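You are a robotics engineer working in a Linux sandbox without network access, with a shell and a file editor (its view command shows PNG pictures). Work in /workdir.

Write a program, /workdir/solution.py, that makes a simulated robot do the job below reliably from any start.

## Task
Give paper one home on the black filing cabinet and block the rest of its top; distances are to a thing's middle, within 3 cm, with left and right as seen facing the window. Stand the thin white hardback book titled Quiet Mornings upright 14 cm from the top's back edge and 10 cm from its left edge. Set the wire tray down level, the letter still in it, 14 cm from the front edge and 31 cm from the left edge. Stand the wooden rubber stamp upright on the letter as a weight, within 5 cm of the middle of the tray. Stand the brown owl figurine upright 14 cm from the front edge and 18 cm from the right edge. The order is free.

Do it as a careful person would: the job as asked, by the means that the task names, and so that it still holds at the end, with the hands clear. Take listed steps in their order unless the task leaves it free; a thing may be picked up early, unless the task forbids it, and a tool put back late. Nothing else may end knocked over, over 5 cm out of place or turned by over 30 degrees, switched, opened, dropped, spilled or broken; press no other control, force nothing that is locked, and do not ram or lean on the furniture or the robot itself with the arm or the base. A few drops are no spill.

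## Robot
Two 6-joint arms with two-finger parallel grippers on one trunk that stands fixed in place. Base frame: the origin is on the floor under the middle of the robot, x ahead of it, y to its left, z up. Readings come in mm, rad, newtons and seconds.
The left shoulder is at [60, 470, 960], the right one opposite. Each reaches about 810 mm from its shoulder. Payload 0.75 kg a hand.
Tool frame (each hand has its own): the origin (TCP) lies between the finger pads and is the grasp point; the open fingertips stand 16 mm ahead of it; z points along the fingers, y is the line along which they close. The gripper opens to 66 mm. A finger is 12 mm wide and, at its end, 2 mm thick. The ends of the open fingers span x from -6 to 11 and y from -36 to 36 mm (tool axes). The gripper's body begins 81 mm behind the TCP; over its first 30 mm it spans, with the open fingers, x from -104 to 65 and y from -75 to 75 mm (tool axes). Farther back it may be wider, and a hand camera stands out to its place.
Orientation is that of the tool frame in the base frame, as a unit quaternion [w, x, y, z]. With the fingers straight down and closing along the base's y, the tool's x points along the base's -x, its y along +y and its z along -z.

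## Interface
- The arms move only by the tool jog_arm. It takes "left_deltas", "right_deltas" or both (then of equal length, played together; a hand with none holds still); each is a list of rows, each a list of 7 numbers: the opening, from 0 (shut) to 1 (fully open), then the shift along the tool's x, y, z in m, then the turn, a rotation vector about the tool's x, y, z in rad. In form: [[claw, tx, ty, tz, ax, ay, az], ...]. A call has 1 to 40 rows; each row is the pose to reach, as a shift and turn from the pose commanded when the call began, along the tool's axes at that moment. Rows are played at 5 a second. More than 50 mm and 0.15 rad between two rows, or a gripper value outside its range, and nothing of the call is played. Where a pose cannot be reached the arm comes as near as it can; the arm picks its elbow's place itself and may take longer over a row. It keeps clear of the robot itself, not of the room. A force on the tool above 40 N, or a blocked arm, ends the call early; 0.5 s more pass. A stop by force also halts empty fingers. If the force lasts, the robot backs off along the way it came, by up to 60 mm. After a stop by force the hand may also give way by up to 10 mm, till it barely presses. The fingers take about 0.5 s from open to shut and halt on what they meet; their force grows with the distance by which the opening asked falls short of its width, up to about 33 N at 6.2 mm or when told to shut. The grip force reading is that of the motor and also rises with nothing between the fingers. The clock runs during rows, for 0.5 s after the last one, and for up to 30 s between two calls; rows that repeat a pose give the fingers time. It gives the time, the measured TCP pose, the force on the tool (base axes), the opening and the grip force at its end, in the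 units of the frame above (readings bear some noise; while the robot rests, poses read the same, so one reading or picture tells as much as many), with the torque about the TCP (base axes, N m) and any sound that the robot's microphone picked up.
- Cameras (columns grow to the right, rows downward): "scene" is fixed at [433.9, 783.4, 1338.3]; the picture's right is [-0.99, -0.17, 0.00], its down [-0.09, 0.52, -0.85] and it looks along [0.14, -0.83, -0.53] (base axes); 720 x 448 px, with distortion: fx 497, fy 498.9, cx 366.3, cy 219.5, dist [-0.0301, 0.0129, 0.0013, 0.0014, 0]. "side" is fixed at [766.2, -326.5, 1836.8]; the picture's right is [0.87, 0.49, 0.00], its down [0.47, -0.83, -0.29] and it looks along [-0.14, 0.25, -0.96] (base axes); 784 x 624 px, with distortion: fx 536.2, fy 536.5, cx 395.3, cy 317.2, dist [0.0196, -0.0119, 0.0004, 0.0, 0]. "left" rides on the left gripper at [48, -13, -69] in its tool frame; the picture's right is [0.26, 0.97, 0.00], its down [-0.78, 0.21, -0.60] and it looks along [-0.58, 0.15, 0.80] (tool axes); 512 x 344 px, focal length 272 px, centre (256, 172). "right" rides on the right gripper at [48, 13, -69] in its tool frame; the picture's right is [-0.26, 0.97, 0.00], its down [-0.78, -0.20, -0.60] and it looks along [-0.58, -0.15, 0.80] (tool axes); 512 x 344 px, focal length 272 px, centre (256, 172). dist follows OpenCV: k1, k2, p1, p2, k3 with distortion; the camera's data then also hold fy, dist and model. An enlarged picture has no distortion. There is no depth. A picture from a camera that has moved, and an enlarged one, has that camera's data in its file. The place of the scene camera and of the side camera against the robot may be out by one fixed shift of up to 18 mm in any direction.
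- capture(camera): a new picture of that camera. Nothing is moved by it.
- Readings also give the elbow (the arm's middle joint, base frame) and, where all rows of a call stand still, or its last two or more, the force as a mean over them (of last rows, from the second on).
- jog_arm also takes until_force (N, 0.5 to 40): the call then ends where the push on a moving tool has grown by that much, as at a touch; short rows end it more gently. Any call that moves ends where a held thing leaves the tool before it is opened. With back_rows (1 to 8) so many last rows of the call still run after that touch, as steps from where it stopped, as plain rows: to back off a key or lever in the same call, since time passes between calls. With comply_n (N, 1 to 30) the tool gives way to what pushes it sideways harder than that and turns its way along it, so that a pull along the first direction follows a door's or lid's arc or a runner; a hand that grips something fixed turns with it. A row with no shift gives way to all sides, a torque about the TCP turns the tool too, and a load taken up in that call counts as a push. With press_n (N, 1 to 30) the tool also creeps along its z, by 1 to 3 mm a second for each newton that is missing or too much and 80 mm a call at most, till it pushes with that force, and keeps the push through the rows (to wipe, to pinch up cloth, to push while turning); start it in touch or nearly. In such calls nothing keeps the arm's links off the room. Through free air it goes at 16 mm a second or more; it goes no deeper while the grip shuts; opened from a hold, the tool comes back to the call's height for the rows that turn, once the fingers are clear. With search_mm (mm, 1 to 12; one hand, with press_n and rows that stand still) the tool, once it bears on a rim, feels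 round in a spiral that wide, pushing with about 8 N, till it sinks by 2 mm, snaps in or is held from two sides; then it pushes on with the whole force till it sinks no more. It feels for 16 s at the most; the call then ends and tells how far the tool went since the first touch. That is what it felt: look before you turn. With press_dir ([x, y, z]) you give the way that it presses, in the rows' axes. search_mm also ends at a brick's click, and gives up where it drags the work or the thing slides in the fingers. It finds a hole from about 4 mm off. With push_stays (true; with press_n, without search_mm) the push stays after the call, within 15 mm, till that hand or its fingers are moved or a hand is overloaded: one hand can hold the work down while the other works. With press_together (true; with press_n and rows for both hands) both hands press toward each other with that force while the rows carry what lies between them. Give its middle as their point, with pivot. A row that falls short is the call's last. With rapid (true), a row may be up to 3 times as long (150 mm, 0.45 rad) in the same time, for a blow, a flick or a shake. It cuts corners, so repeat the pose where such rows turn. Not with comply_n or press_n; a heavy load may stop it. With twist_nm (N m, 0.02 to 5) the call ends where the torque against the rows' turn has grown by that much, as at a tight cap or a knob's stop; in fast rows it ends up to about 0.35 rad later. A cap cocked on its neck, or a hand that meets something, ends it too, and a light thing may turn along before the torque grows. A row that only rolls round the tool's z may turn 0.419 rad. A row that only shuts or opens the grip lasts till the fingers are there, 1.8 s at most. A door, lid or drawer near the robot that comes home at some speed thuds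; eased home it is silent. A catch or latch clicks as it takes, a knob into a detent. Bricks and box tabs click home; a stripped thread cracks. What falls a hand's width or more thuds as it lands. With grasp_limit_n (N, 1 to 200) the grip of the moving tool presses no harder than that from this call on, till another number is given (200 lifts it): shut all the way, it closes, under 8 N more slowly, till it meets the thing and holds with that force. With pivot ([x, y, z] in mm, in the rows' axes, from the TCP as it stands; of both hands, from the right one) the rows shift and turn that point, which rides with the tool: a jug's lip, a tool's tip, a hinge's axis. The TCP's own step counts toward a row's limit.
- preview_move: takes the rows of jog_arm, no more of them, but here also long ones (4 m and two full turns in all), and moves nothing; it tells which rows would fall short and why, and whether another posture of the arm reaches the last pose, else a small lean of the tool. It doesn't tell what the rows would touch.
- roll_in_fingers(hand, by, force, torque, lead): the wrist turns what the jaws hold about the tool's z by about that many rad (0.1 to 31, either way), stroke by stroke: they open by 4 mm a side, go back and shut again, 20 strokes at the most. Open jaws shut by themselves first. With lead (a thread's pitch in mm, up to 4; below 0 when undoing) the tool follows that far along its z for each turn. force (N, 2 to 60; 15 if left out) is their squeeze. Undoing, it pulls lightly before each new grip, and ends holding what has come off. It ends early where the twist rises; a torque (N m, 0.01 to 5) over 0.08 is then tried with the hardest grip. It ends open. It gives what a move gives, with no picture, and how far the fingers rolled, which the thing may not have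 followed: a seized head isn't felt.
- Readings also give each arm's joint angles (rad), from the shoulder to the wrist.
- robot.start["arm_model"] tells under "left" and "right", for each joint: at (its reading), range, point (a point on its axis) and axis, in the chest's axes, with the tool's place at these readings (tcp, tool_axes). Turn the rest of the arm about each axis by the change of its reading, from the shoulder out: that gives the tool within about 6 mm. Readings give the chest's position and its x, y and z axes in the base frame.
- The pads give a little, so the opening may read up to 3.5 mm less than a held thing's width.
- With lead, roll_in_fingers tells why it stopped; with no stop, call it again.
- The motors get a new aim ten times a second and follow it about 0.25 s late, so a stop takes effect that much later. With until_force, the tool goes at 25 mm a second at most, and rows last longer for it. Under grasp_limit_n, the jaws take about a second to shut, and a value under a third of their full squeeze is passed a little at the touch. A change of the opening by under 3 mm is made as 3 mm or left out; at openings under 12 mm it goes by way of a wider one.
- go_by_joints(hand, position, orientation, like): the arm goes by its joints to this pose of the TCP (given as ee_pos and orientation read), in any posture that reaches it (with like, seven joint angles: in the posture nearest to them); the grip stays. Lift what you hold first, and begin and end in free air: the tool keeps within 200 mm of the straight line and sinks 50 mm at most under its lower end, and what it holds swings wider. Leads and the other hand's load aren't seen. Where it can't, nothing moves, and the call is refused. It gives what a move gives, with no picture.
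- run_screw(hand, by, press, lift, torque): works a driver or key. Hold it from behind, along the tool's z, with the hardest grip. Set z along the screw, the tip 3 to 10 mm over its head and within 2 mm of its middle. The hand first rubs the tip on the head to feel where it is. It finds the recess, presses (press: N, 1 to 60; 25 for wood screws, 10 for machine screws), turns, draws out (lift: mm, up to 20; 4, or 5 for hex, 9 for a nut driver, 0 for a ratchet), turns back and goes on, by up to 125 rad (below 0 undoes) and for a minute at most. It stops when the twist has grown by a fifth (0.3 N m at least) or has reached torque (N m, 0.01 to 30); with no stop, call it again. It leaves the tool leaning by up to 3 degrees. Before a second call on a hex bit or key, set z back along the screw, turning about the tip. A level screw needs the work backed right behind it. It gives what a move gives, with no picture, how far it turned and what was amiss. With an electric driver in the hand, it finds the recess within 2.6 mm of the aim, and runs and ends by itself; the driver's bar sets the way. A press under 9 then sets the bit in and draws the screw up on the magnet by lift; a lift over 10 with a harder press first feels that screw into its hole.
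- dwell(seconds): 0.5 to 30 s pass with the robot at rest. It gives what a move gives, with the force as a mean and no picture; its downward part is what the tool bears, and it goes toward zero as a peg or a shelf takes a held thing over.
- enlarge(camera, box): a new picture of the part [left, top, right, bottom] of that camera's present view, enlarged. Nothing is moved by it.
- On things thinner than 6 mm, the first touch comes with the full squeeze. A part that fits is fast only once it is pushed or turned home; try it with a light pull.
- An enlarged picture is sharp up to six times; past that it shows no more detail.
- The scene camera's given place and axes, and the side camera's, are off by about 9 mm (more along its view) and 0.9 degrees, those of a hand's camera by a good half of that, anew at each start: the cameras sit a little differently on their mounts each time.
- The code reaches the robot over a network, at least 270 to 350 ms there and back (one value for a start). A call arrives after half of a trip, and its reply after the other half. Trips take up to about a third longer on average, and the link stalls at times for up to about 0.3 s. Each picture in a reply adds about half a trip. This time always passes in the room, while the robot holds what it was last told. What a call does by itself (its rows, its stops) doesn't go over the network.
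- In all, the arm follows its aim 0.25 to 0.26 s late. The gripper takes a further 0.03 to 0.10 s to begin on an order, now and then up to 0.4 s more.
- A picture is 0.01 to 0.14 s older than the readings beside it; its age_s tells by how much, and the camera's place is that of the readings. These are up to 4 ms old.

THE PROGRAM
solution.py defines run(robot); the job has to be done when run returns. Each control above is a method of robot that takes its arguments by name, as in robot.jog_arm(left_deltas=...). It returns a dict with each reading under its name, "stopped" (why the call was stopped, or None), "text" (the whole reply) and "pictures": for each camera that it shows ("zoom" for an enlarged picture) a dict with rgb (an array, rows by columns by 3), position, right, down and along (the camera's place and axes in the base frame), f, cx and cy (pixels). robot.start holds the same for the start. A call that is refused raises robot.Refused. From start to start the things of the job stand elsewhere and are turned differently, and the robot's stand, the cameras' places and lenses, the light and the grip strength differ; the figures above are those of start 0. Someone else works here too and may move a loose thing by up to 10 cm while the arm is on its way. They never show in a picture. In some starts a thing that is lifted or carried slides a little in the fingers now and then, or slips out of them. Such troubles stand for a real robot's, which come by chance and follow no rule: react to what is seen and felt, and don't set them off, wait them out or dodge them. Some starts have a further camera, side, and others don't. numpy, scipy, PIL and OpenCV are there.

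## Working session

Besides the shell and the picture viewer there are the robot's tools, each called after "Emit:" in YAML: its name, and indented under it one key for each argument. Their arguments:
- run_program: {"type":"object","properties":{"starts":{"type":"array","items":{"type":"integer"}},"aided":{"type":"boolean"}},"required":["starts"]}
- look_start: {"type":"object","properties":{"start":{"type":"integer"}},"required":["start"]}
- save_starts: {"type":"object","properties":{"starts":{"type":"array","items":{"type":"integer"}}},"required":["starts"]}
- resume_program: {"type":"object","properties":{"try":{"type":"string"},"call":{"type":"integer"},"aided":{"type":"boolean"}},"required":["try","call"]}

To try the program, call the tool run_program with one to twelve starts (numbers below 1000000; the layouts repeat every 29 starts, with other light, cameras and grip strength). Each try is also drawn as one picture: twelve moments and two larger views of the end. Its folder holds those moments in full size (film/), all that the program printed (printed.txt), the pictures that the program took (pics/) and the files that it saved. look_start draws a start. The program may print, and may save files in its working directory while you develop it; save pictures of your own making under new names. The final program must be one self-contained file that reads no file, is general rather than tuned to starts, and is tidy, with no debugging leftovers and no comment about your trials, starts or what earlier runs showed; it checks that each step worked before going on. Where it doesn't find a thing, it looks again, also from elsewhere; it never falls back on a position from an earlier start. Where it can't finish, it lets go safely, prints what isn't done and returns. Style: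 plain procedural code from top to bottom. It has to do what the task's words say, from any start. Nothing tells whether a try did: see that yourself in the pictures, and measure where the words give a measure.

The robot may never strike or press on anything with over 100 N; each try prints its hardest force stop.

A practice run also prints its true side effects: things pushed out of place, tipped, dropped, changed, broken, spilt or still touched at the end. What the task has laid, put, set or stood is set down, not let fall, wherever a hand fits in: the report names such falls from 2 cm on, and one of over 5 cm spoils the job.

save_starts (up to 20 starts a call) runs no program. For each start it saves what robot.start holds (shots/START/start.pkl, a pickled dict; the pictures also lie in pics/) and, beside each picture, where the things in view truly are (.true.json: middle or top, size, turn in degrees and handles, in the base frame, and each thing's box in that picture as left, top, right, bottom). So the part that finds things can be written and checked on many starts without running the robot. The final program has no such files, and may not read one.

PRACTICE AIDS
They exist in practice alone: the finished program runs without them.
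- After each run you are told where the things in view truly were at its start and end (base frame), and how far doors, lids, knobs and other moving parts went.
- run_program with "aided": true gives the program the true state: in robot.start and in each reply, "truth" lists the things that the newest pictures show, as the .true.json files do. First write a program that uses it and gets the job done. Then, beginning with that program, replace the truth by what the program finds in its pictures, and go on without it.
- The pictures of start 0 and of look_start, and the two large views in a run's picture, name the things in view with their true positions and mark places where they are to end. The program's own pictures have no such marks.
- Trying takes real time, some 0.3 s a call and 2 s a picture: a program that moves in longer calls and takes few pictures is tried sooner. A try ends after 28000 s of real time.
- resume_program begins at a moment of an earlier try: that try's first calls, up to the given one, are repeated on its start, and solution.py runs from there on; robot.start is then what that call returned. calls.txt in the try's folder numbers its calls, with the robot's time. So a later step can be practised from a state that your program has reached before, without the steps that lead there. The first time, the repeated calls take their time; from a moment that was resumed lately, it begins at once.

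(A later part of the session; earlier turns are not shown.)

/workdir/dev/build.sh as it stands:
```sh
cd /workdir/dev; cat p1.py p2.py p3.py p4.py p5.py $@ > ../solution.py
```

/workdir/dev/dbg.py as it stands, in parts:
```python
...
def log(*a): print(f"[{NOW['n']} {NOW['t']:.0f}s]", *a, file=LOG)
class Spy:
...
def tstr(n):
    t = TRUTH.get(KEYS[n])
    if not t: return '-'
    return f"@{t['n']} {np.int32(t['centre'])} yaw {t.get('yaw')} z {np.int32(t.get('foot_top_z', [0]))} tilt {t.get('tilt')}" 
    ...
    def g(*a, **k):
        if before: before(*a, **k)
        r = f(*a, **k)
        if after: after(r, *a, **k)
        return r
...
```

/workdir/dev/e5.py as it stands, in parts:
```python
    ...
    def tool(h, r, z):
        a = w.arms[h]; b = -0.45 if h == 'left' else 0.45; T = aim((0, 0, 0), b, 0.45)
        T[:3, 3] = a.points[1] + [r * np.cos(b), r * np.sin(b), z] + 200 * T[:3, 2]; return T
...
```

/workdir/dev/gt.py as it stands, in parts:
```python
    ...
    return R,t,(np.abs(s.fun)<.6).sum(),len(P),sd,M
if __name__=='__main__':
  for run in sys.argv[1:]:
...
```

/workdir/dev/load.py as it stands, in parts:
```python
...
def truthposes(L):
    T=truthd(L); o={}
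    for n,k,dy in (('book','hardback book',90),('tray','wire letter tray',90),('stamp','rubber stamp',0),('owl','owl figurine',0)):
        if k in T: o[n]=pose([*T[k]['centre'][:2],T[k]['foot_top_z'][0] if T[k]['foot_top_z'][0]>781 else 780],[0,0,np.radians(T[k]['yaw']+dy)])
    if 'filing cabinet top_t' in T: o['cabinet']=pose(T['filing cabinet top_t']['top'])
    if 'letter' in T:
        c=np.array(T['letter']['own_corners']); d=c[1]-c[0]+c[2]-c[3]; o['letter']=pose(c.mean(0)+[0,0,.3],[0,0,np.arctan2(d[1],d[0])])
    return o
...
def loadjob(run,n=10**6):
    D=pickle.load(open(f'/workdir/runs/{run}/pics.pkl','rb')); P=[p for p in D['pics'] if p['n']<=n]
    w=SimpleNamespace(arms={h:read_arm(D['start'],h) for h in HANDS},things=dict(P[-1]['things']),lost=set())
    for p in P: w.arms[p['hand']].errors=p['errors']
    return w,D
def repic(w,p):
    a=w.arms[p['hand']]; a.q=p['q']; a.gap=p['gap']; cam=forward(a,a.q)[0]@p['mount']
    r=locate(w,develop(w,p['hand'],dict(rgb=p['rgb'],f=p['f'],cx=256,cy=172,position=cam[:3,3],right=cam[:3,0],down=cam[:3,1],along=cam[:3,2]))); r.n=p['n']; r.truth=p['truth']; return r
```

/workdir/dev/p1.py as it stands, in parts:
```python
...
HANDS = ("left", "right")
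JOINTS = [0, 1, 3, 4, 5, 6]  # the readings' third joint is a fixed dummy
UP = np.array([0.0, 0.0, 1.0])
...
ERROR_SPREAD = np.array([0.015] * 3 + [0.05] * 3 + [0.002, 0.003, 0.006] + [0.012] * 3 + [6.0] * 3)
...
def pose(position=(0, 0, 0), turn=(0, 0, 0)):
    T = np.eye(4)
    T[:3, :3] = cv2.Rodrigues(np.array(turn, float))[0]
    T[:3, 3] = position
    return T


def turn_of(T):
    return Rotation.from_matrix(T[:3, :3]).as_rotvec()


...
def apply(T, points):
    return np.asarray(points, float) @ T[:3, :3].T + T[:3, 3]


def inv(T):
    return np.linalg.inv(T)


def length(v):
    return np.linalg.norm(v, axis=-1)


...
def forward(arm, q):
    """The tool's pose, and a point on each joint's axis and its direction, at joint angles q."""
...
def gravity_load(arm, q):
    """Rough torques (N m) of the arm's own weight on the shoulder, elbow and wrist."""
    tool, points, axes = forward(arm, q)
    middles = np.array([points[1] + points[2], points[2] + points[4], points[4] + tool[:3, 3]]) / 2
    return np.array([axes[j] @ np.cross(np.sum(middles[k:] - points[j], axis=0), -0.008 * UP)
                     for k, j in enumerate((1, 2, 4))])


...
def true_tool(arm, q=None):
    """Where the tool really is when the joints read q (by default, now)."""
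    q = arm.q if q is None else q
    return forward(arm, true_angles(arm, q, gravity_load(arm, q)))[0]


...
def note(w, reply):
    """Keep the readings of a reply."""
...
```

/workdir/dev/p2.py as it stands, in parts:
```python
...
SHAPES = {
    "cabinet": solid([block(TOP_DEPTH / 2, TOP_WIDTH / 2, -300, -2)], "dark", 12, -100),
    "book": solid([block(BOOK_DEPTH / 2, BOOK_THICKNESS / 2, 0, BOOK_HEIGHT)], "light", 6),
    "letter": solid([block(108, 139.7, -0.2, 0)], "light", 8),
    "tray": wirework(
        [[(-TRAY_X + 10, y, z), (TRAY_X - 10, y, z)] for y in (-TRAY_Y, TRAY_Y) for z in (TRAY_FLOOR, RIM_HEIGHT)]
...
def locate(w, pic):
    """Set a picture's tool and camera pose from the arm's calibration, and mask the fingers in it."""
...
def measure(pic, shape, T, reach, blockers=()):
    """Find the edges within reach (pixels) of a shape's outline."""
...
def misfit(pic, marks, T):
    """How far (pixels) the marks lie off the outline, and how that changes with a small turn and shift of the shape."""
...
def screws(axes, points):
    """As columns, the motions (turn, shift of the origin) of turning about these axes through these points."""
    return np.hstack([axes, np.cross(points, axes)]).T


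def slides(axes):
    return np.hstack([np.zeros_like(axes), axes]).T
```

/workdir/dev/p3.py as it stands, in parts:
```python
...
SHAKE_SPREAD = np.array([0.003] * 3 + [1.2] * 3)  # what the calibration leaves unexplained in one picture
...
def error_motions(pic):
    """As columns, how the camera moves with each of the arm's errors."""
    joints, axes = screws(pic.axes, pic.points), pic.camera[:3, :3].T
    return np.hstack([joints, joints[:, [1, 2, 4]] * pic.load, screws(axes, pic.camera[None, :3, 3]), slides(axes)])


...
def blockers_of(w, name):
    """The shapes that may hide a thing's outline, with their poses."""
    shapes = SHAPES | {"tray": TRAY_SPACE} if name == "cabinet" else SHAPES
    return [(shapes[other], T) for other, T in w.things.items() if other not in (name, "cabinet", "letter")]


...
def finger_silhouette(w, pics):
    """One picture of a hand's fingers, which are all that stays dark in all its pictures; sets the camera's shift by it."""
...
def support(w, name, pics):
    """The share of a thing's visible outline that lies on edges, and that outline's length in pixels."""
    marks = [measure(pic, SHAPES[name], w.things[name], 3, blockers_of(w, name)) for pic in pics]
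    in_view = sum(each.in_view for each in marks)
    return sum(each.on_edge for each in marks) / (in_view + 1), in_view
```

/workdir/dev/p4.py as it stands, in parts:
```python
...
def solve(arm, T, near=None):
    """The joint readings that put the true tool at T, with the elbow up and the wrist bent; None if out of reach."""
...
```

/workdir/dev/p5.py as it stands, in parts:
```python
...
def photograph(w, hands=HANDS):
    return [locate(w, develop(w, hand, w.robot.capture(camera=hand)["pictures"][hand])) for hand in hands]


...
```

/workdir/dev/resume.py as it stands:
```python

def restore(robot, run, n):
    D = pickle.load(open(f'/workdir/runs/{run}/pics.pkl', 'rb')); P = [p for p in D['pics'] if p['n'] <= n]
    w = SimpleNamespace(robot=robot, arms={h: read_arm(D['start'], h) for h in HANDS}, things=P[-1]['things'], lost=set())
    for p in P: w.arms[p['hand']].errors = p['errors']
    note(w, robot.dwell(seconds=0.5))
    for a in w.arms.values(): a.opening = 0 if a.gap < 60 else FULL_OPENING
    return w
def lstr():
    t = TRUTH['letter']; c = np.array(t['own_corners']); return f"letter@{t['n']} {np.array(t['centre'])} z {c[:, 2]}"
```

View /workdir/view/a.png

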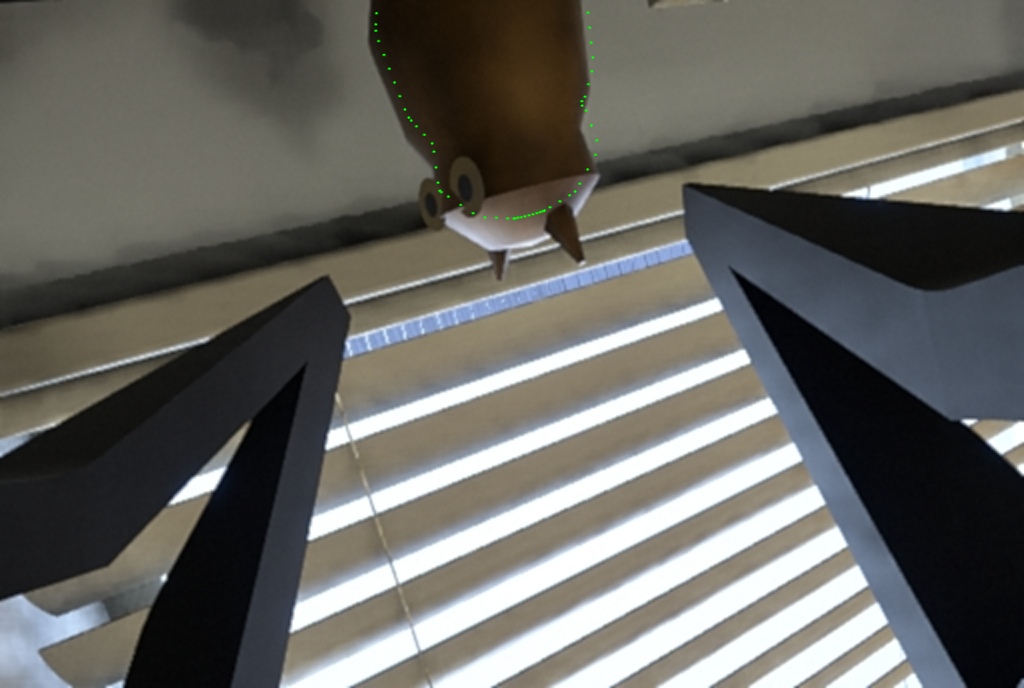

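```bash
cd /workdir/dev; cat > t11.py <<'E'
from load import *
import re
def jobpics(run):
    w,D=loadjob(run); log=open(f'/workdir/runs/{run}/log.txt').read()
    held=[int(m) for m in re.findall(r'^\[(\d+) \d+s\] (?:way|down|near|open|at) ',log,re.M)]
    out=[]
    for p in D['pics']:
        if p['n'] in held or p['n']+1 in held or p['gap']<60: continue
        r=repic(w,p); r.T=truthposes(list(p['truth'].values())); r.T.pop('letter',None); out.append(r)
    return w,D,out
def fit_true(w,pics,sil,reaches,shake=SHAKE_SPREAD,spread=ERROR_SPREAD):
    for h in HANDS:
        a=w.arms[h]; P=[p for p in pics if p.hand==h]; s=[x for x in sil if x.hand==h][0]; ne=len(spread)
        for reach in reaches:
            N=np.zeros((ne+6*len(P),)*2); g=np.zeros(len(N))
            def add(idx,S,m,wt): N[np.ix_(idx,idx)]+=S.T@(S*wt[:,None]); g[idx]+=S.T@(m*wt)
            def out(pic,shape,T,bl,idx,M):
                mk=measure(pic,shape,T,reach,bl); m,S=misfit(pic,mk,T); add(idx,S@M,m,mk.weights/(1+(m/(.3*reach))**2)/(.5+.15*reach)**2)
            for k,p in enumerate(P):
                ax=p.tool[:3,:3].T; idx=np.r_[np.arange(ne),ne+6*k+np.arange(6)]; w.things=p.T
                M=-np.hstack([error_motions(p),screws(ax,p.tool[None,:3,3]),slides(ax)])
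                for n,T in p.T.items(): out(p,SHAPES[n],T,blockers_of(w,n),idx,M)
                add(idx[ne:],np.eye(6),p.shake,shake**-2)
            out(s,s.shape,s.tool,(),np.arange(ne),-error_motions(s)*(np.arange(ne)>=9)*(np.arange(ne)<15)); add(np.arange(ne),np.eye(ne),a.errors,spread**-2)
            st=-np.linalg.solve(N,g); a.errors=a.errors+st[:ne]
            for k,p in enumerate(P): p.shake+=st[ne+6*k:ne+6*k+6]; locate(w,p)
            locate(w,s)
if __name__=='__main__':
  np.set_printoptions(precision=3,linewidth=200)
  for run in sys.argv[1:]:
    w,D,pics=jobpics(run); est={h:a.errors.copy() for h,a in w.arms.items()}
    sil=[finger_silhouette(w,[p for p in pics[:16] if p.hand==h]) for h in HANDS]
    for h in HANDS: w.arms[h].errors=est[h].copy()
    for p in pics+sil: locate(w,p)
    seen=set(); use=[]
    for p in pics:
        key=(p.hand,*np.round(p.q/0.15).astype(int))
        if key not in seen: seen.add(key); use.append(p)
    fit_true(w,use,sil,(14,12,10,8,6,5,4,3,3,2))
    for h in HANDS: print(h,'est ',est[h]); print(h,'true',w.arms[h].errors)
    for p in use:
        w.things=p.T; a=w.arms[p.hand]; e=a.errors; Tt=p.tool; a.errors=est[p.hand]; Te=true_tool(a,p.q); a.errors=e
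        if p.n>25 or len(sys.argv)<3: print(p.n,p.hand[0],p.q.round(1),(p.shake[:3]*1000).round(),p.shake[3:].round(1),'est-true',(Te-Tt)[:3,3].round(1),' '.join(f'{n[:2]}{support(w,n,[p])[0]:.1f}' for n in p.T if support(w,n,[p])[1]>50))
E
python t11.py 014_start12
```

```text
left est  [ 0.019 -0.    -0.012 -0.056 -0.035 -0.038  0.    -0.001 -0.001 -0.003 -0.002  0.008  7.933  4.415  9.27 ]
left true [ 0.03  -0.037  0.02  -0.059 -0.041 -0.019  0.002  0.001 -0.004 -0.001 -0.01   0.006  8.563  4.588  9.298]
right est  [-0.002  0.017 -0.011 -0.015 -0.007  0.01  -0.001 -0.    -0.    -0.003 -0.     0.004  0.587  2.156 -3.276]
right true [ 0.006 -0.016  0.011 -0.017 -0.009  0.011  0.001  0.001 -0.001 -0.003  0.     0.005  0.591  2.139 -3.294]
4 l [ 0.6  0.1  1.2 -0.   1.7  0.2] [-0. -1.  0.] [ 1.2 -2.2 -1.7] est-true [10.8  0.  -1.2] bo0.8 tr0.7 st1.0 ow0.5 ca0.8
4 r [0.6 0.1 1.2 0.  1.7 0.2] [ 1. -1.  0.] [1.2 1.5 0.4] est-true [ 8.7  0.1 -0.2] bo0.8 tr1.0 st1.0 ow1.0 ca0.7
7 l [ 0.6  0.4  0.7  0.   2.1 -0. ] [-1. -2.  1.] [-0.2 -2.8  1.3] est-true [ 8.7  2.2 -0.1] bo0.8 tr0.9 st1.0 ow0.9 ca0.8
7 r [ 0.6  0.4  0.7 -0.   2.1 -0. ] [ 1. -1.  0.] [1.5 1.6 0.6] est-true [ 8.1 -0.3 -1.2] bo0.8 tr1.0 ca0.6
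10 l [ 0.5  0.2  0.8  0.   1.7 -1.4] [-3. -0. -2.] [-1.6 -0.4  1.6] est-true [8.  1.9 1. ] bo0.7 tr0.8 st1.0 ow1.0 ca0.5
10 r [ 0.6  0.2  0.8  0.   1.7 -1.4] [-1. -1. -1.] [0.7 1.2 1. ] est-true [7.1 0.8 0.3] bo1.0 tr1.0 st1.0 ca0.5
13 l [ 0.7 -0.   1.5 -0.9  0.8 -2.2] [ 7. -2.  2.] [-0.1 -0.6 -1.1] est-true [10.  -0.4  1.4] bo0.9 st1.0 ow0.8 ca0.8
13 r [ 0.7  0.   1.5 -0.9  0.8 -2.2] [-5.  0.  2.] [ 0.2 -0.   1.1] est-true [6.  0.2 0.6] bo0.8 tr1.0 ow0.9 ca0.2
16 l [ 0.4  0.   1.3 -0.3  0.9 -2.7] [4. 0. 4.] [-0.6 -1.3 -0.9] est-true [9.7 0.3 1.3] bo1.0 st1.0 ow0.9 ca0.9
16 r [ 0.4 -0.   1.3 -0.3  0.9 -2.7] [-2.  1.  2.] [0.1 0.  0.6] est-true [ 6.8 -1.1  0.4] bo0.7 tr1.0 ow0.9 ca0.5
19 l [ 0.3  0.3  1.   0.3  1.1 -2.9] [3. 5. 6.] [ 0.9 -0.4 -2.7] est-true [ 9.   1.7 -1.6] bo1.0 tr0.8 st1.0 ow0.9 ca0.9
19 r [ 0.3  0.3  1.   0.3  1.1 -2.9] [1. 2. 1.] [0.1 0.8 0.1] est-true [ 6.4 -1.9  0.6] bo0.9 tr0.9 st1.0 ca0.7
22 l [ 0.7  0.2  0.8 -0.   1.3 -2.9] [0. 2. 4.] [-0.9  1.2 -0. ] est-true [9.1 1.1 0.2] bo1.0 tr0.9 st1.0 ow0.9 ca0.5
22 r [ 0.7  0.2  0.8 -0.   1.3 -2.9] [2. 1. 0.] [-0.5  1.1  0. ] est-true [ 6.5  1.1 -0.1] bo1.0 tr1.0 st0.9 ow0.9 ca0.5
25 l [ 0.4 -0.1  1.1  0.   1.1 -2.9] [ 2. -0.  4.] [ 0.  -0.7 -0.7] est-true [9.2 0.1 0.7] bo0.9 tr0.7 st1.0 ca0.6
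25 r [ 0.4 -0.1  1.1  0.   1.1 -2.9] [ 1.  1. -1.] [-0.5  0.  -0.5] est-true [ 8.6 -0.4 -0.1] bo0.9 tr1.0 st0.8 ca0.6
27 l [0.6 0.4 1.6 0.  0.8 0. ] [-8.  1. -4.] [ 0.8 -1.6  0. ] est-true [11.6  0.8 -0.2] bo0.7 st1.0 ow0.5 ca0.8
47 r [ 0.3  0.3  1.   0.3  1.1 -2.9] [1. 1. 1.] [-0.   0.8  0.3] est-true [ 6.3 -2.   0.9] bo0.9 tr0.9 st1.0 ca0.7
55 l [ 0.9  0.6  1.4 -1.7  0.9 -1.1] [ 4. -2.  0.] [-0.7 -2.4 -1.2] est-true [ 9.9 -1.3  0.7] bo0.8 ow0.3 ca0.7
92 l [ 1.   0.7  1.1 -0.1  0.9  1.2] [ 2. -1. -2.] [ 1.2 -1.3  1.1] est-true [9.6 0.3 0.7] tr0.7 ca0.5
92 r [0.1 0.2 1.7 0.  1.2 0.1] [ 1. -3. -0.] [ 0.9  0.5 -0.2] est-true [ 8.2 -2.6 -1.5] tr0.9 ow0.8 ca1.0
120 r [ 0.7  0.2  0.8 -0.   1.3 -2.9] [-0.  0. -2.] [0.1 0.2 0. ] est-true [ 6.6  0.4 -0.7] bo1.0 tr1.0 ow0.8 ca0.6
127 l [0.6 0.6 1.2 0.1 1.4 0.7] [ 1. -2. -7.] [ 0.1 -3.3  3.4] est-true [9.  2.6 2.2] bo0.9 tr0.7 st1.0 ca0.7
127 r [0.6 0.5 1.3 0.  1.4 0.6] [ 0. -0. -3.] [-0.3  1.1  0.2] est-true [ 6.7 -0.7 -0.8] tr0.9 ow0.7 ca0.4
163 l [0.5 0.  2.1 0.  0.6 0. ] [-4.  1. -6.] [ 0.2 -2.3  0.8] est-true [11.5  0.5  0.9] bo0.7 tr0.4 st1.0 ow0.4 ca0.7
191 r [ 0.   0.8  1.3  1.6  0.4 -1.8] [-0.  0. -0.] [0.2 0.4 0.1] est-true [ 6.4 -5.4  1.4] ow0.3
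```

```bash
cd /workdir/dev; cat > t12.py <<'E'
from t11 import *
OUT={}
for run in sys.argv[1:]:
    w,D,pics=jobpics(run); R=[]
    shift=np.mean([ (D['pics'][17]['things'][n]-pics[15].T[n])[:3,3] for n in ('cabinet','book','tray')],axis=0)*[1,1,0]
    for p in pics:
        w.things={n:pose(shift)@T for n,T in p.T.items()}; sp=np.array([.015]*3+[5.]*3)
        for reach in (12,10,8,6,4,3,2,2):
            N=np.zeros((6,6)); g=np.zeros(6); ax=p.tool[:3,:3].T; M=-np.hstack([screws(ax,p.tool[None,:3,3]),slides(ax)])
            for n,T in w.things.items():
                mk=measure(p,SHAPES[n],T,reach,blockers_of(w,n)); m,S=misfit(p,mk,T); S=S@M; wt=mk.weights/(1+(m/(.3*reach))**2)/(.5+.15*reach)**2
                N+=S.T@(S*wt[:,None]); g+=S.T@(m*wt)
            p.shake-=np.linalg.solve(N+np.diag(sp**-2),g+p.shake*sp**-2); locate(w,p)
        sup={n:support(w,n,[p]) for n in w.things}; s=sum(a*b for a,b in sup.values())/sum(b for a,b in sup.values())
        R.append(dict(n=p.n,hand=p.hand,q=p.q,cam=pose(-shift)@p.camera,tool=pose(-shift)@p.tool,N=N,mount=p.mount,s=s,shake=p.shake.copy()))
    OUT[run]=dict(R=R,arms=w.arms,shift=shift,jogs=[(j['n'],j['left']['joint angles'],j['right']['joint angles']) for j in D['jogs']])
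    print(run,shift,len(R))
pickle.dump(OUT,open('campose.pkl','wb'))
E
python t12.py 014_start0 014_start3 014_start12 014_start13
cat > t13.py <<'E'
from load import *
from scipy.optimize import least_squares
OUT=pickle.load(open('campose.pkl','rb')); np.set_printoptions(precision=3,linewidth=200)
def gl(arm,q):
    tool,points,axes=forward(arm,q); mid=np.array([points[1]+points[2],points[2]+points[4],points[4]+tool[:3,3]])/2
    cam=apply(tool,(48,0,-69))
    return np.array([0]+[axes[j]@np.cross(np.sum(mid[k:]-points[j],axis=0),-0.008*UP) for k,j in ((0,1),(1,2),(2,3),(2,4))]+[axes[5]@np.cross(cam-points[5],-.002*UP)])
G=dict(off=[.03]*3+[.05]*3,cam=[.012]*3+[6.]*3,sag=[1e-9,.002,.003,1e-9,.006,1e-9],sag35=[1e-9,1e-9,1e-9,.02,1e-9,.05],base=[15.]*3,baserot=[.02]*3,back=[.02]*6,dirn=[.01]*6,gain=[.02]*6,link=[5.]*3)
def camof(arm,r,P):
    g=r['g']; q=r['q']+P['off']+(P['sag']+P['sag35'])*g+P['back']*np.tanh(g/np.array([1,.3,.3,.05,.05,.02]))+P['dirn']*r['d']+P['gain']*(r['q']-[.5,.3,1.1,0,1.2,-1.5])
    T,pts,ax=forward(arm,q); u=lambda v:v/length(v)
    T=pose(P['link'][0]*u(pts[2]-pts[1])+P['link'][1]*u(pts[4]-pts[2])+P['link'][2]*T[:3,2])@T
    return pose(P['base']+pts[1],P['baserot'])@pose(-pts[1])@T@r['mount']@pose(P['cam'][3:],P['cam'][:3])
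def fitm(arm,R,keys):
    sp=np.concatenate([G[k] for k in keys])
    def unp(x):
        P={k:np.zeros(len(v)) for k,v in G.items()}; i=0
        for k in keys: P[k]=x[i:i+len(G[k])]*sp[i:i+len(G[k])]; i+=len(G[k])
        return P
    def dev(P,r):
        E=inv(r['tool'])@camof(arm,r,P)@inv(r['cam'])@r['tool']; return np.r_[turn_of(E),E[:3,3]]
    def res(x):
        P=unp(x); return np.concatenate([x]+[r['W']@dev(P,r) for r in R])
    s=least_squares(res,np.zeros(len(sp)),loss='soft_l1',f_scale=3,max_nfev=12); P=unp(s.x)
    return s.cost,P,[dev(P,r) for r in R]
if __name__=='__main__':
  for run,O in OUT.items():
    for hi,h in enumerate(HANDS):
        arm=O['arms'][h]; R=[]; seen=set()
        for r in O['R']:
            key=tuple(np.round(r['q']/.15).astype(int))
            if r['hand']!=h or r['s']<.6 or key in seen: continue
            seen.add(key); r['g']=gl(arm,r['q']); J=[np.array(j[1+hi])[JOINTS] for j in O['jogs'] if j[0]<r['n']]; r['d']=np.zeros(6)
            for a,b in zip(J,J[1:]): r['d']=np.clip(r['d']+(b-a)/.005,-1,1)
            C=np.linalg.inv(r['N']+np.diag(np.array([.05]*3+[20.]*3)**-2))+np.diag(np.array([.0007]*3+[.3]*3)**2); r['W']=np.linalg.cholesky(np.linalg.inv(C)).T; R.append(r)
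        b=['off','cam','sag']; o=f'{run} {h} n={len(R)} '
        for extra in ([],['base'],['base','baserot'],['base','sag35'],['base','back'],['base','dirn'],['base','gain'],['base','link']):
            c,P,d=fitm(arm,R,b+extra); o+=f"| {extra[-1] if extra else ''} {c:.0f} "+(str(P['base'].round(0)) if extra==['base'] else '')
        print(o,flush=True)
E
time python t13.py
```

```text
014_start0 [5.59 1.47 0.  ] 60
014_start3 [ 4.9  10.06  0.  ] 63
014_start12 [8.97 0.69 0.  ] 80
014_start13 [5.63 8.12 0.  ] 57
014_start0 left n=12 |  90 | base 55 [-7. -2.  4.]| baserot 48 | sag35 55 | back 55 | dirn 52 | gain 50 | link 55 
014_start0 right n=11 |  69 | base 38 [-1. -0. -5.]| baserot 34 | sag35 37 | back 37 | dirn 34 | gain 33 | link 37 
014_start3 left n=13 |  227 | base 133 [-1. -6.  2.]| baserot 96 | sag35 127 | back 124 | dirn 122 | gain 125 | link 133 
014_start3 right n=9 |  88 | base 37 [-7. -3. -3.]| baserot 32 | sag35 36 | back 35 | dirn 32 | gain 33 | link 34 
014_start12 left n=13 |  343 | base 125 [-15.  -5.  -2.]| baserot 106 | sag35 123 | back 117 | dirn 111 | gain 97 | link 111 
014_start12 right n=13 |  78 | base 65 [-1.  0. -3.]| baserot 62 | sag35 61 | back 62 | dirn 57 | gain 56 | link 62 
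014_start13 left n=10 |  95 | base 69 [-2. -3.  3.]| baserot 51 | sag35 69 | back 69 | dirn 68 | gain 65 | link 68 
014_start13 right n=9 |  95 | base 45 [-7. -4. -3.]| baserot 40 | sag35 43 | back 37 | dirn 41 | gain 31 | link 42 
real	0m42.926s
user	0m42.922s
sys	0m0.048s
```

```bash
cd /workdir/dev; cat > t14.py <<'E'
import t13
from t13 import *
G.update(twist=[.01]*18,shift=[2.]*18,fit=[.01]*3)
def camof(arm,r,P):
    g=r['g']; q=r['q']+P['off']+(P['sag']+P['sag35'])*g+P['back']*np.tanh(g/np.array([1,.3,.3,.05,.05,.02]))+P['dirn']*r['d']+P['gain']*(r['q']-[.5,.3,1.1,0,1.2,-1.5])
    T=np.eye(4)
    for j,(point,axis,angle) in enumerate(zip(arm.points,arm.axes,q-arm.at)):
        T=T@pose(point+P['shift'][3*j:3*j+3],axis*angle)@pose(turn=P['twist'][3*j:3*j+3])@pose(-point)
    p=arm.points[0]
    return pose(P['base']+p,P['baserot'])@pose(-p)@T@arm.tool@r['mount']@pose(P['cam'][3:],P['cam'][:3])
t13.camof=camof
for run,O in OUT.items():
    for hi,h in enumerate(HANDS):
        arm=O['arms'][h]; R=[]; seen=set()
        for r in O['R']:
            key=tuple(np.round(r['q']/.15).astype(int))
            if r['hand']!=h or r['s']<.6 or key in seen: continue
            seen.add(key); r['g']=gl(arm,r['q']); J=[np.array(j[1+hi])[JOINTS] for j in O['jogs'] if j[0]<r['n']]; r['d']=np.zeros(6)
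            for a,b in zip(J,J[1:]): r['d']=np.clip(r['d']+(b-a)/.005,-1,1)
            C=np.linalg.inv(r['N']+np.diag(np.array([.05]*3+[20.]*3)**-2))+np.diag(np.array([.0007]*3+[.3]*3)**2); r['W']=np.linalg.cholesky(np.linalg.inv(C)).T; R.append(r)
        b=['off','cam','sag','base','baserot']; o=f'{run} {h} n={len(R)} '
        for extra in (['twist'],['shift'],['gain'],['dirn'],[]):
            c,P,d=fitm(arm,R,b+extra); o+=f"| {extra[-1] if extra else ''} {c:.0f} "
        print(o,P['base'].round(0),P['baserot'],P['off'],P['sag'],flush=True)
        if run.endswith('12') and h=='left':
            for r,x in zip(R,d): print('  ',r['n'],r['q'].round(1),(x[:3]*1000).round(),x[3:].round(1),round(length(r['W']@x),1),round(r['s'],2))
E
time python t14.py
```

```text
014_start0 left n=12 | twist 43 | shift 45 | gain 43 | dirn 46 |  48  [-6. -0.  4.] [-0.    -0.007 -0.003] [ 0.007  0.017 -0.007 -0.039 -0.013 -0.064] [-0.    -0.     0.    -0.     0.003 -0.   ]
014_start0 right n=11 | twist 30 | shift 31 | gain 32 | dirn 31 |  34  [-1. -1. -5.] [ 0.001 -0.006  0.002] [ 0.004 -0.005 -0.005 -0.017 -0.    -0.026] [-0.     0.001  0.    -0.    -0.     0.   ]
014_start3 left n=13 | twist 85 | shift 87 | gain 81 | dirn 88 |  96  [ 1. -4.  1.] [ 0.001 -0.012 -0.002] [ 0.003  0.011 -0.002 -0.032  0.01   0.022] [-0.     0.    -0.     0.     0.003  0.   ]
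014_start3 right n=9 | twist 26 | shift 29 | gain 29 | dirn 29 |  32  [-7. -3. -3.] [ 0.002  0.004 -0.002] [-0.005 -0.012 -0.013  0.025 -0.01   0.023] [ 0.     0.001  0.001  0.     0.001 -0.   ]
014_start12 left n=13 | twist 101 | shift 79 | gain 76 | dirn 90 |  106  [-12.  -4.  -2.] [ 0.008  0.003 -0.003] [ 0.008 -0.008 -0.01  -0.052 -0.037 -0.043] [-0.     0.001 -0.001  0.    -0.    -0.   ]
   4 [ 0.6  0.1  1.2 -0.   1.7  0.2] [-1. -4.  0.] [ 0.3 -0.6  3.4] 5.0 0.84
   7 [ 0.6  0.4  0.7  0.   2.1 -0. ] [2. 2. 0.] [-0.6  0.1  0. ] 2.0 0.84
   10 [ 0.5  0.2  0.8  0.   1.7 -1.4] [-1.  1.  2.] [ 0.5 -0.7  0.6] 2.5 0.76
   13 [ 0.7 -0.   1.5 -0.9  0.8 -2.2] [ 1.  3. -2.] [-1.7  0.2 -0.6] 1.9 0.9
   16 [ 0.4  0.   1.3 -0.3  0.9 -2.7] [ 2. -4. -0.] [ 3.2  1.3 -0.3] 2.7 0.9
   19 [ 0.3  0.3  1.   0.3  1.1 -2.9] [-2.  4. -0.] [-2.3 -1.4  1. ] 6.3 0.87
   22 [ 0.7  0.2  0.8 -0.   1.3 -2.9] [-0. -5. -2.] [ 2.  -0.7  1.4] 2.6 0.79
   25 [ 0.4 -0.1  1.1  0.   1.1 -2.9] [1. 2. 2.] [-1.8  1.  -0.4] 1.9 0.74
   27 [0.6 0.4 1.6 0.  0.8 0. ] [-1. -5. -1.] [0.1 0.7 0.8] 4.4 0.79
   55 [ 0.9  0.6  1.4 -1.7  0.9 -1.1] [-1. -5.  0.] [ 1.6 -0.   0.9] 1.4 0.84
   92 [ 1.   0.7  1.1 -0.1  0.9  1.2] [-1. 10.  1.] [ 1.3 -0.1 -6.9] 9.5 0.75
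   127 [0.6 0.6 1.2 0.1 1.4 0.7] [ 1. -0.  1.] [ 1.1  0.1 -1.3] 5.0 0.78
   163 [0.5 0.  2.1 0.  0.6 0. ] [-1. -4. -1.] [ 0.1 -0.1 -2.2] 6.5 0.63
014_start12 right n=13 | twist 51 | shift 51 | gain 55 | dirn 57 |  62  [-0. -0. -3.] [-0.    -0.004  0.001] [ 0.003 -0.014  0.004 -0.015 -0.006  0.013] [ 0.     0.001  0.001 -0.     0.001  0.   ]
014_start13 left n=10 | twist 44 | shift 40 | gain 45 | dirn 49 |  51  [ 3. -1.  1.] [ 0.006 -0.007  0.003] [-0.007  0.002  0.003  0.027  0.013 -0.009] [-0.     0.    -0.001  0.     0.005  0.   ]
014_start13 right n=9 | twist 30 | shift 36 | gain 29 | dirn 38 |  40  [-7. -4. -4.] [-0.    -0.008 -0.006] [-0.013 -0.004  0.005  0.056 -0.025 -0.02 ] [ 0.     0.001 -0.001 -0.     0.001 -0.   ]
real	0m41.214s
user	0m57.090s
sys	0m0.059s
```

```bash
cd /workdir/dev
cat > e7.py <<'E'

def _run(robot):
    w = restore(robot, '014_start0', 60); a = w.arms['left']; T = true_tool(a)
    def see(tag, o): photograph(w, ['right']); log(tag, o['t'], true_tool(a)[:3, 3], a.gap, o['left_grasp_force'], a.force, tstr('book'))
    tot = 0
    for dz in [15, 15, 10] + [4] * 9 + [0] * 5 + [-8] * 3:
        d = T[:3, :3].T @ UP * dz / 1000; tot += dz
        o = robot.jog_arm(left_deltas=[[0, *(d * k / 3).tolist(), 0, 0, 0] for k in (1, 2, 3)]); note(w, o); see(tot, o)
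        if o['stopped'] or a.gap < 20: break
E
sh build.sh dbg.py resume.py e7.py
```

```text
(no output)
```

Emit:
resume_program:
  try: "runs/014_start0"
  call: 60
  aided: true

```text
start 0: the program ran to its end; ended at 192 s after 41 calls; force stops 0; side effects: book is still touched; picture: runs/015_start0/film.png
truly, at the start (base frame, mm): hardback book middle [733.0, 129.0, 903.0], turned -90.0 degrees; filing cabinet top top [640.0, -45.0, 780.0], turned -90.0 degrees; wire letter tray middle [530.0, -272.0, 818.0], turned -89.0 degrees; rubber stamp middle [505.0, 204.0, 819.0], turned -36.0 degrees; wire letter tray top [530.0, -271.0, 784.0], turned -89.0 degrees; owl figurine middle [720.0, -368.0, 831.0], turned -86.0 degrees; letter middle [527.0, -271.0, 784.0], its own corners [[421.0, -413.0, 784.0], [637.0, -409.0, 784.0], [632.0, -130.0, 785.0], [417.0, -134.0, 784.0]], 100% lying open
truly, at the end (base frame, mm): hardback book middle [735.0, 133.0, 919.0], turned -90.0 degrees; filing cabinet top top [640.0, -45.0, 780.0], turned -90.0 degrees; wire letter tray middle [530.0, -272.0, 818.0], turned -89.0 degrees; rubber stamp middle [476.0, 296.0, 819.0], turned -26.0 degrees; wire letter tray top [530.0, -271.0, 784.0], turned -89.0 degrees; owl figurine middle [720.0, -368.0, 831.0], turned -86.0 degrees; granite wedge middle [799.0, -70.0, 794.0], turned 0.0 degrees; third blind slat middle [1020.0, 290.0, 1030.0], turned to 0.0 degrees (shut 0.0, open 85.0); fourth blind slat middle [1020.0, 290.0, 1077.0], turned to 0.0 degrees (shut 0.0, open 85.0); second blind slat middle [1020.0, 290.0, 984.0], turned to 0.0 degrees (shut 0.0, open 85.0); fifth blind slat middle [1020.0, 290.0, 1123.0], turned to 0.0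 degrees (shut 0.0, open 85.0); first blind slat middle [1020.0, 290.0, 937.0], turned to 0.0 degrees (shut 0.0, open 85.0); sixth blind slat middle [1020.0, 290.0, 1170.0], turned to 0.0 degrees (shut 0.0, open 85.0); pen middle [974.0, 350.0, 890.0], turned -88.0 degrees; seventh blind slat middle [1020.0, 290.0, 1216.0], turned to 0.0 degrees (shut 0.0, open 85.0); eighth blind slat middle [1020.0, 290.0, 1263.0], turned to 0.0 degrees (shut 0.0, open 85.0)
truly, parts that move: sixth blind slat turns from 0 (shut) to 85 (open) degrees: 0 at the start, 0 to 0 on the way, 0 at the end; fifth blind slat turns from 0 (shut) to 85 (open) degrees: 0 at the start, 0 to 0 on the way, 0 at the end; seventh blind slat turns from 0 (shut) to 85 (open) degrees: 0 at the start, 0 to 0 on the way, 0 at the end; fourth blind slat turns from 0 (shut) to 85 (open) degrees: 0 at the start, 0 to 0 on the way, 0 at the end; eighth blind slat turns from 0 (shut) to 85 (open) degrees: 0 at the start, 0 to 0 on the way, 0 at the end; upper file drawer slides from 0 (shut) to 360 (open) mm: 0 at the start, 0 to 0 on the way, 0 at the end; second blind slat turns from 0 (shut) to 85 (open) degrees: 0 at the start, 0 to 0 on the way, 0 at the end; third blind slat turns from 0 (shut) to 85 (open) degrees: 0 at the start, 0 to 0 on the way, 0 at the end
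```

```bash
cd /workdir; grep -v glide $(ls -d runs/*|tail -1)/log.txt | cut -c1-170 | head -60
```

```text
[3 152s] 15 152.2 [724.  128.  997.3] 21.8 32.7 [-3.2  1.4 -3.6] @3 [733 127 903] yaw -90.0 z [ 780 1026] tilt 1
[5 154s] 30 154.2 [724.5 129.1 997.5] 21.8 32.0 [ 1.2 -1.5 -8.4] @5 [733 127 903] yaw -91.0 z [ 780 1027] tilt 1
[7 156s] 40 156.2 [724.6 129.1 997.9] 21.8 32.8 [ -1.7   2.7 -11.6] @7 [733 128 905] yaw -91.0 z [ 781 1029] tilt 1
[9 158s] 44 158.2 [ 724.9  129.1 1001.9] 21.8 32.7 [ -2.3   1.7 -12.4] @9 [733 128 908] yaw -91.0 z [ 784 1032] tilt 1
[11 160s] 48 160.3 [ 725.5  130.6 1004.1] 21.8 33.1 [ -0.5   0.5 -13.2] @11 [733 129 910] yaw -91.0 z [ 785 1034] tilt 1
[13 163s] 52 162.8 [ 725.8  132.4 1024.4] 21.8 33.0 [ 17.9 -13.7  -2.8] @13 [731 130 903] yaw -91.0 z [ 780 1026] tilt 1
[15 165s] 56 165.0 [ 725.4  132.2 1024.6] 21.8 32.8 [-4.3  3.2 -3.8] @15 [731 132 905] yaw -91.0 z [ 782 1028] tilt 1
[17 167s] 60 167.1 [ 725.5  133.1 1028.6] 21.8 33.0 [ -9.3   6.1 -11.3] @17 [731 132 907] yaw -91.0 z [ 784 1031] tilt 1
[19 169s] 64 169.1 [ 725.8  132.7 1032.9] 21.8 33.0 [-7.3  4.6 -9.6] @19 [732 132 912] yaw -91.0 z [ 789 1035] tilt 1
[21 171s] 68 171.1 [ 725.9  133.  1035.3] 21.8 33.1 [-8.1  6.1 -9.8] @21 [732 132 915] yaw -91.0 z [ 792 1038] tilt 1
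[23 173s] 72 173.2 [ 726.4  134.2 1037.7] 21.8 33.3 [ -5.    3.3 -10.7] @23 [732 133 917] yaw -91.0 z [ 794 1040] tilt 1
[25 175s] 76 175.2 [ 726.7  134.3 1044.2] 21.8 33.4 [ -6.8   5.2 -10. ] @25 [732 133 924] yaw -91.0 z [ 800 1047] tilt 1
[27 177s] 76 177.3 [ 726.5  134.3 1045.9] 21.8 33.1 [-5.2  3.5 -9.1] @27 [733 133 925] yaw -91.0 z [ 802 1048] tilt 1
[29 179s] 76 179.3 [ 726.6  134.3 1046.8] 21.8 32.9 [-3.3  1.7 -8.7] @29 [733 133 926] yaw -91.0 z [ 803 1050] tilt 1
[31 181s] 76 181.3 [ 726.6  134.3 1048.4] 21.8 33.0 [-1.3  0.9 -8.6] @31 [733 133 927] yaw -91.0 z [ 804 1051] tilt 1
[33 183s] 76 183.3 [ 727.   134.9 1049.4] 21.8 32.6 [ 0.5 -0.6 -9.2] @33 [733 133 928] yaw -91.0 z [ 805 1052] tilt 1
[35 185s] 76 185.3 [ 727.   135.1 1049.3] 21.8 33.1 [ 1.9 -1.7 -8.7] @35 [734 133 929] yaw -91.0 z [ 805 1053] tilt 1
[37 187s] 68 187.4 [ 726.9  135.6 1047.6] 21.8 33.2 [ 17.3 -13.7  -3.3] @37 [734 134 926] yaw -91.0 z [ 802 1050] tilt 1
[39 189s] 60 189.4 [ 726.7  136.2 1040.2] 21.8 32.9 [-1.1 -0.7 -5.9] @39 [734 134 919] yaw -90.0 z [ 795 1043] tilt 1
[41 192s] 52 191.6 [ 727.   136.  1041.2] 21.8 33.2 [ 9.  -6.7 -1.5] @41 [735 133 919] yaw -90.0 z [ 795 1044] tilt 1
```

```bash
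cd /workdir/dev
cat > t15.py <<'E'
from load import *
import matplotlib; matplotlib.use('Agg')
import matplotlib.pyplot as plt
E
python -c "import matplotlib" 2>&1 | tail -1
cat > t15.py <<'E'
from load import *
def ik(a,T,q):
    for _ in range(30):
        t,p,ax=forward(a,q); S=np.hstack([np.cross(ax,t[:3,3]-p)/300,ax]).T; e=np.r_[(T-t)[:3,3]/300,turn_of(T@inv(t))]
        q=q+np.linalg.solve(S.T@S+1e-6*np.eye(6),S.T@e)
    return q
for run in sys.argv[1:]:
    w,D=loadjob(run)
    for h in HANDS:
        a=w.arms[h]; q=a.at.copy(); C=forward(a,q)[0]; rows=[]
        for j in D['jogs']:
            qn=np.array(j[h]['joint angles'])[JOINTS]
            if h+'_deltas' in j['a']:
                d=j['a'][h+'_deltas']; C0=C; C=C0@pose(np.array(d[-1][1:4])*1000,d[-1][4:])
                if j['st']: C=forward(a,qn)[0]
                elif len(d)>8 and j[h]['opening']>60:
                    aim_=ik(a,C,qn); prev=ik(a,C0@pose(np.array(d[-4][1:4])*1000,d[-4][4:]),qn)
                    dirn=np.sign(aim_-prev)*(np.abs(qn-q)>.02)*(np.sign(qn-q)==np.sign(aim_-prev))
                    rows.append((dirn,aim_-qn,gravity_load(a,qn)))
            q=qn
        dirn,lag,g=map(np.array,zip(*rows)); o=f'{run} {h[0]} '
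        for k in range(6):
            m=dirn[:,k]!=0; G=np.abs(g[m,{1:0,2:1,4:2}.get(k,0)])
            A=np.c_[np.ones(m.sum()),dirn[m,k]]
            if k in(1,2): A=np.c_[A,G-G.mean(),dirn[m,k]*(G-G.mean())]
            x=np.linalg.lstsq(A,lag[m,k],rcond=None)[0]; o+=f"| j{k} {(x*1000).round(1)} sd{(lag[m,k]-A@x).std()*1000:.1f} "+(f'G{G.mean():.1f}' if k in(1,2) else '')
        print(o)
E
python t15.py 014_start0 014_start3 014_start12 014_start13
```

```text
ModuleNotFoundError: No module named 'matplotlib'
014_start0 l | j0 [-2.   0.6] sd7.4 | j1 [ 0.3 17.  -4.  -1.2] sd4.3 G6.1| j2 [-2.   6.7  3.7  3.8] sd6.0 G3.7| j3 [ 3.8 -1.5] sd11.4 | j4 [-1.6  4.6] sd4.3 | j5 [-2.5  1.7] sd3.4 
014_start0 r | j0 [3.4 1.2] sd2.4 | j1 [-17.4  16.5  -4.2   2.7] sd8.5 G5.9| j2 [ 6.6  2.6 -4.2 19.7] sd9.3 G3.7| j3 [-5.5  0.2] sd4.5 | j4 [-7.7  2. ] sd5.8 | j5 [2.5 5.3] sd4.5 
014_start3 l | j0 [-2.1 -0.9] sd7.1 | j1 [ 0.6 15.3 -3.1  2. ] sd9.5 G6.0| j2 [-9.1  4.8  3.1  5.9] sd10.8 G3.7| j3 [ 1.9 -6.3] sd10.4 | j4 [3.8 3.2] sd8.1 | j5 [4.2 3.3] sd7.4 
014_start3 r | j0 [10.8  1.3] sd6.1 | j1 [-12.9  15.9  -2.4   1. ] sd6.8 G5.8| j2 [4.4 5.7 0.8 8.7] sd5.9 G3.7| j3 [-19.1   0. ] sd7.3 | j4 [-8.7  2.5] sd5.5 | j5 [5.  4.7] sd2.6 
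014_start12 l | j0 [-4.2  0.4] sd6.8 | j1 [-2.8 15.9 -3.6  0.2] sd9.3 G6.2| j2 [-6.6  7.2 -6.7 -6.1] sd6.9 G3.7| j3 [11.3 -3.7] sd11.3 | j4 [-0.3  3.6] sd5.4 | j5 [-5.6 -0.7] sd9.0 
014_start12 r | j0 [5.7 1.7] sd3.3 | j1 [-15.4  18.5  -4.6   1.1] sd5.9 G6.1| j2 [ 0.   5.3  5.1 -2.7] sd6.6 G3.7| j3 [-8.1  0.9] sd5.1 | j4 [-4.5  2.6] sd4.9 | j5 [0.4 1.9] sd4.0 
014_start13 l | j0 [ 8.2 -1.6] sd9.2 | j1 [-0.6 12.3 -1.9  1.2] sd8.1 G6.0| j2 [-8.5  8.7 -0.6  3.1] sd11.9 G3.7| j3 [-13.6  -5.2] sd17.3 | j4 [1.8 4.6] sd7.6 | j5 [5.7 0.1] sd12.2 
014_start13 r | j0 [-0.4  1.2] sd9.8 | j1 [  8.9  30.  -15.2 -11.2] sd5.5 G6.0| j2 [-4.9  8.8 -4.4  0.1] sd6.5 G3.7| j3 [1.8 1.3] sd14.3 | j4 [-2.7  4.1] sd5.3 | j5 [3.6 5.8] sd2.0 
```

```bash
cd /workdir/dev; cat > t16.py <<'E'
from load import *
import re
for run in sys.argv[1:]:
    w,D=loadjob(run); log=open(f'/workdir/runs/{run}/log.txt').read(); o=run
    for n in map(int,re.findall(r'^\[(\d+) \d+s\] way tray',log,re.M)):
        p=[p for p in D['pics'] if p['n']==n][0]; t=p['truth']['letter']; c=np.array(t['own_corners'])
        o+=f" | {n}@{t['n']} back up {np.degrees((c[1,2]+c[2,2]-c[0,2]-c[3,2])/432):.1f} left up {np.degrees((c[3,2]+c[2,2]-c[0,2]-c[1,2])/560):.1f}"
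    print(o)
E
python t16.py 014_start3 014_start12 014_start13
```

```text
014_start3 | 106@106 back up 0.7 left up -0.1 | 112@112 back up 4.6 left up -0.3 | 116@116 back up 2.5 left up -0.7
014_start12 | 105@105 back up 0.0 left up 0.8 | 109@109 back up -1.9 left up 1.8 | 139@139 back up 0.1 left up -0.3 | 142@142 back up 0.8 left up 0.6 | 145@145 back up 5.4 left up -0.3
014_start13 | 107@107 back up 0.1 left up 0.3 | 113@113 back up 3.8 left up 0.7
```

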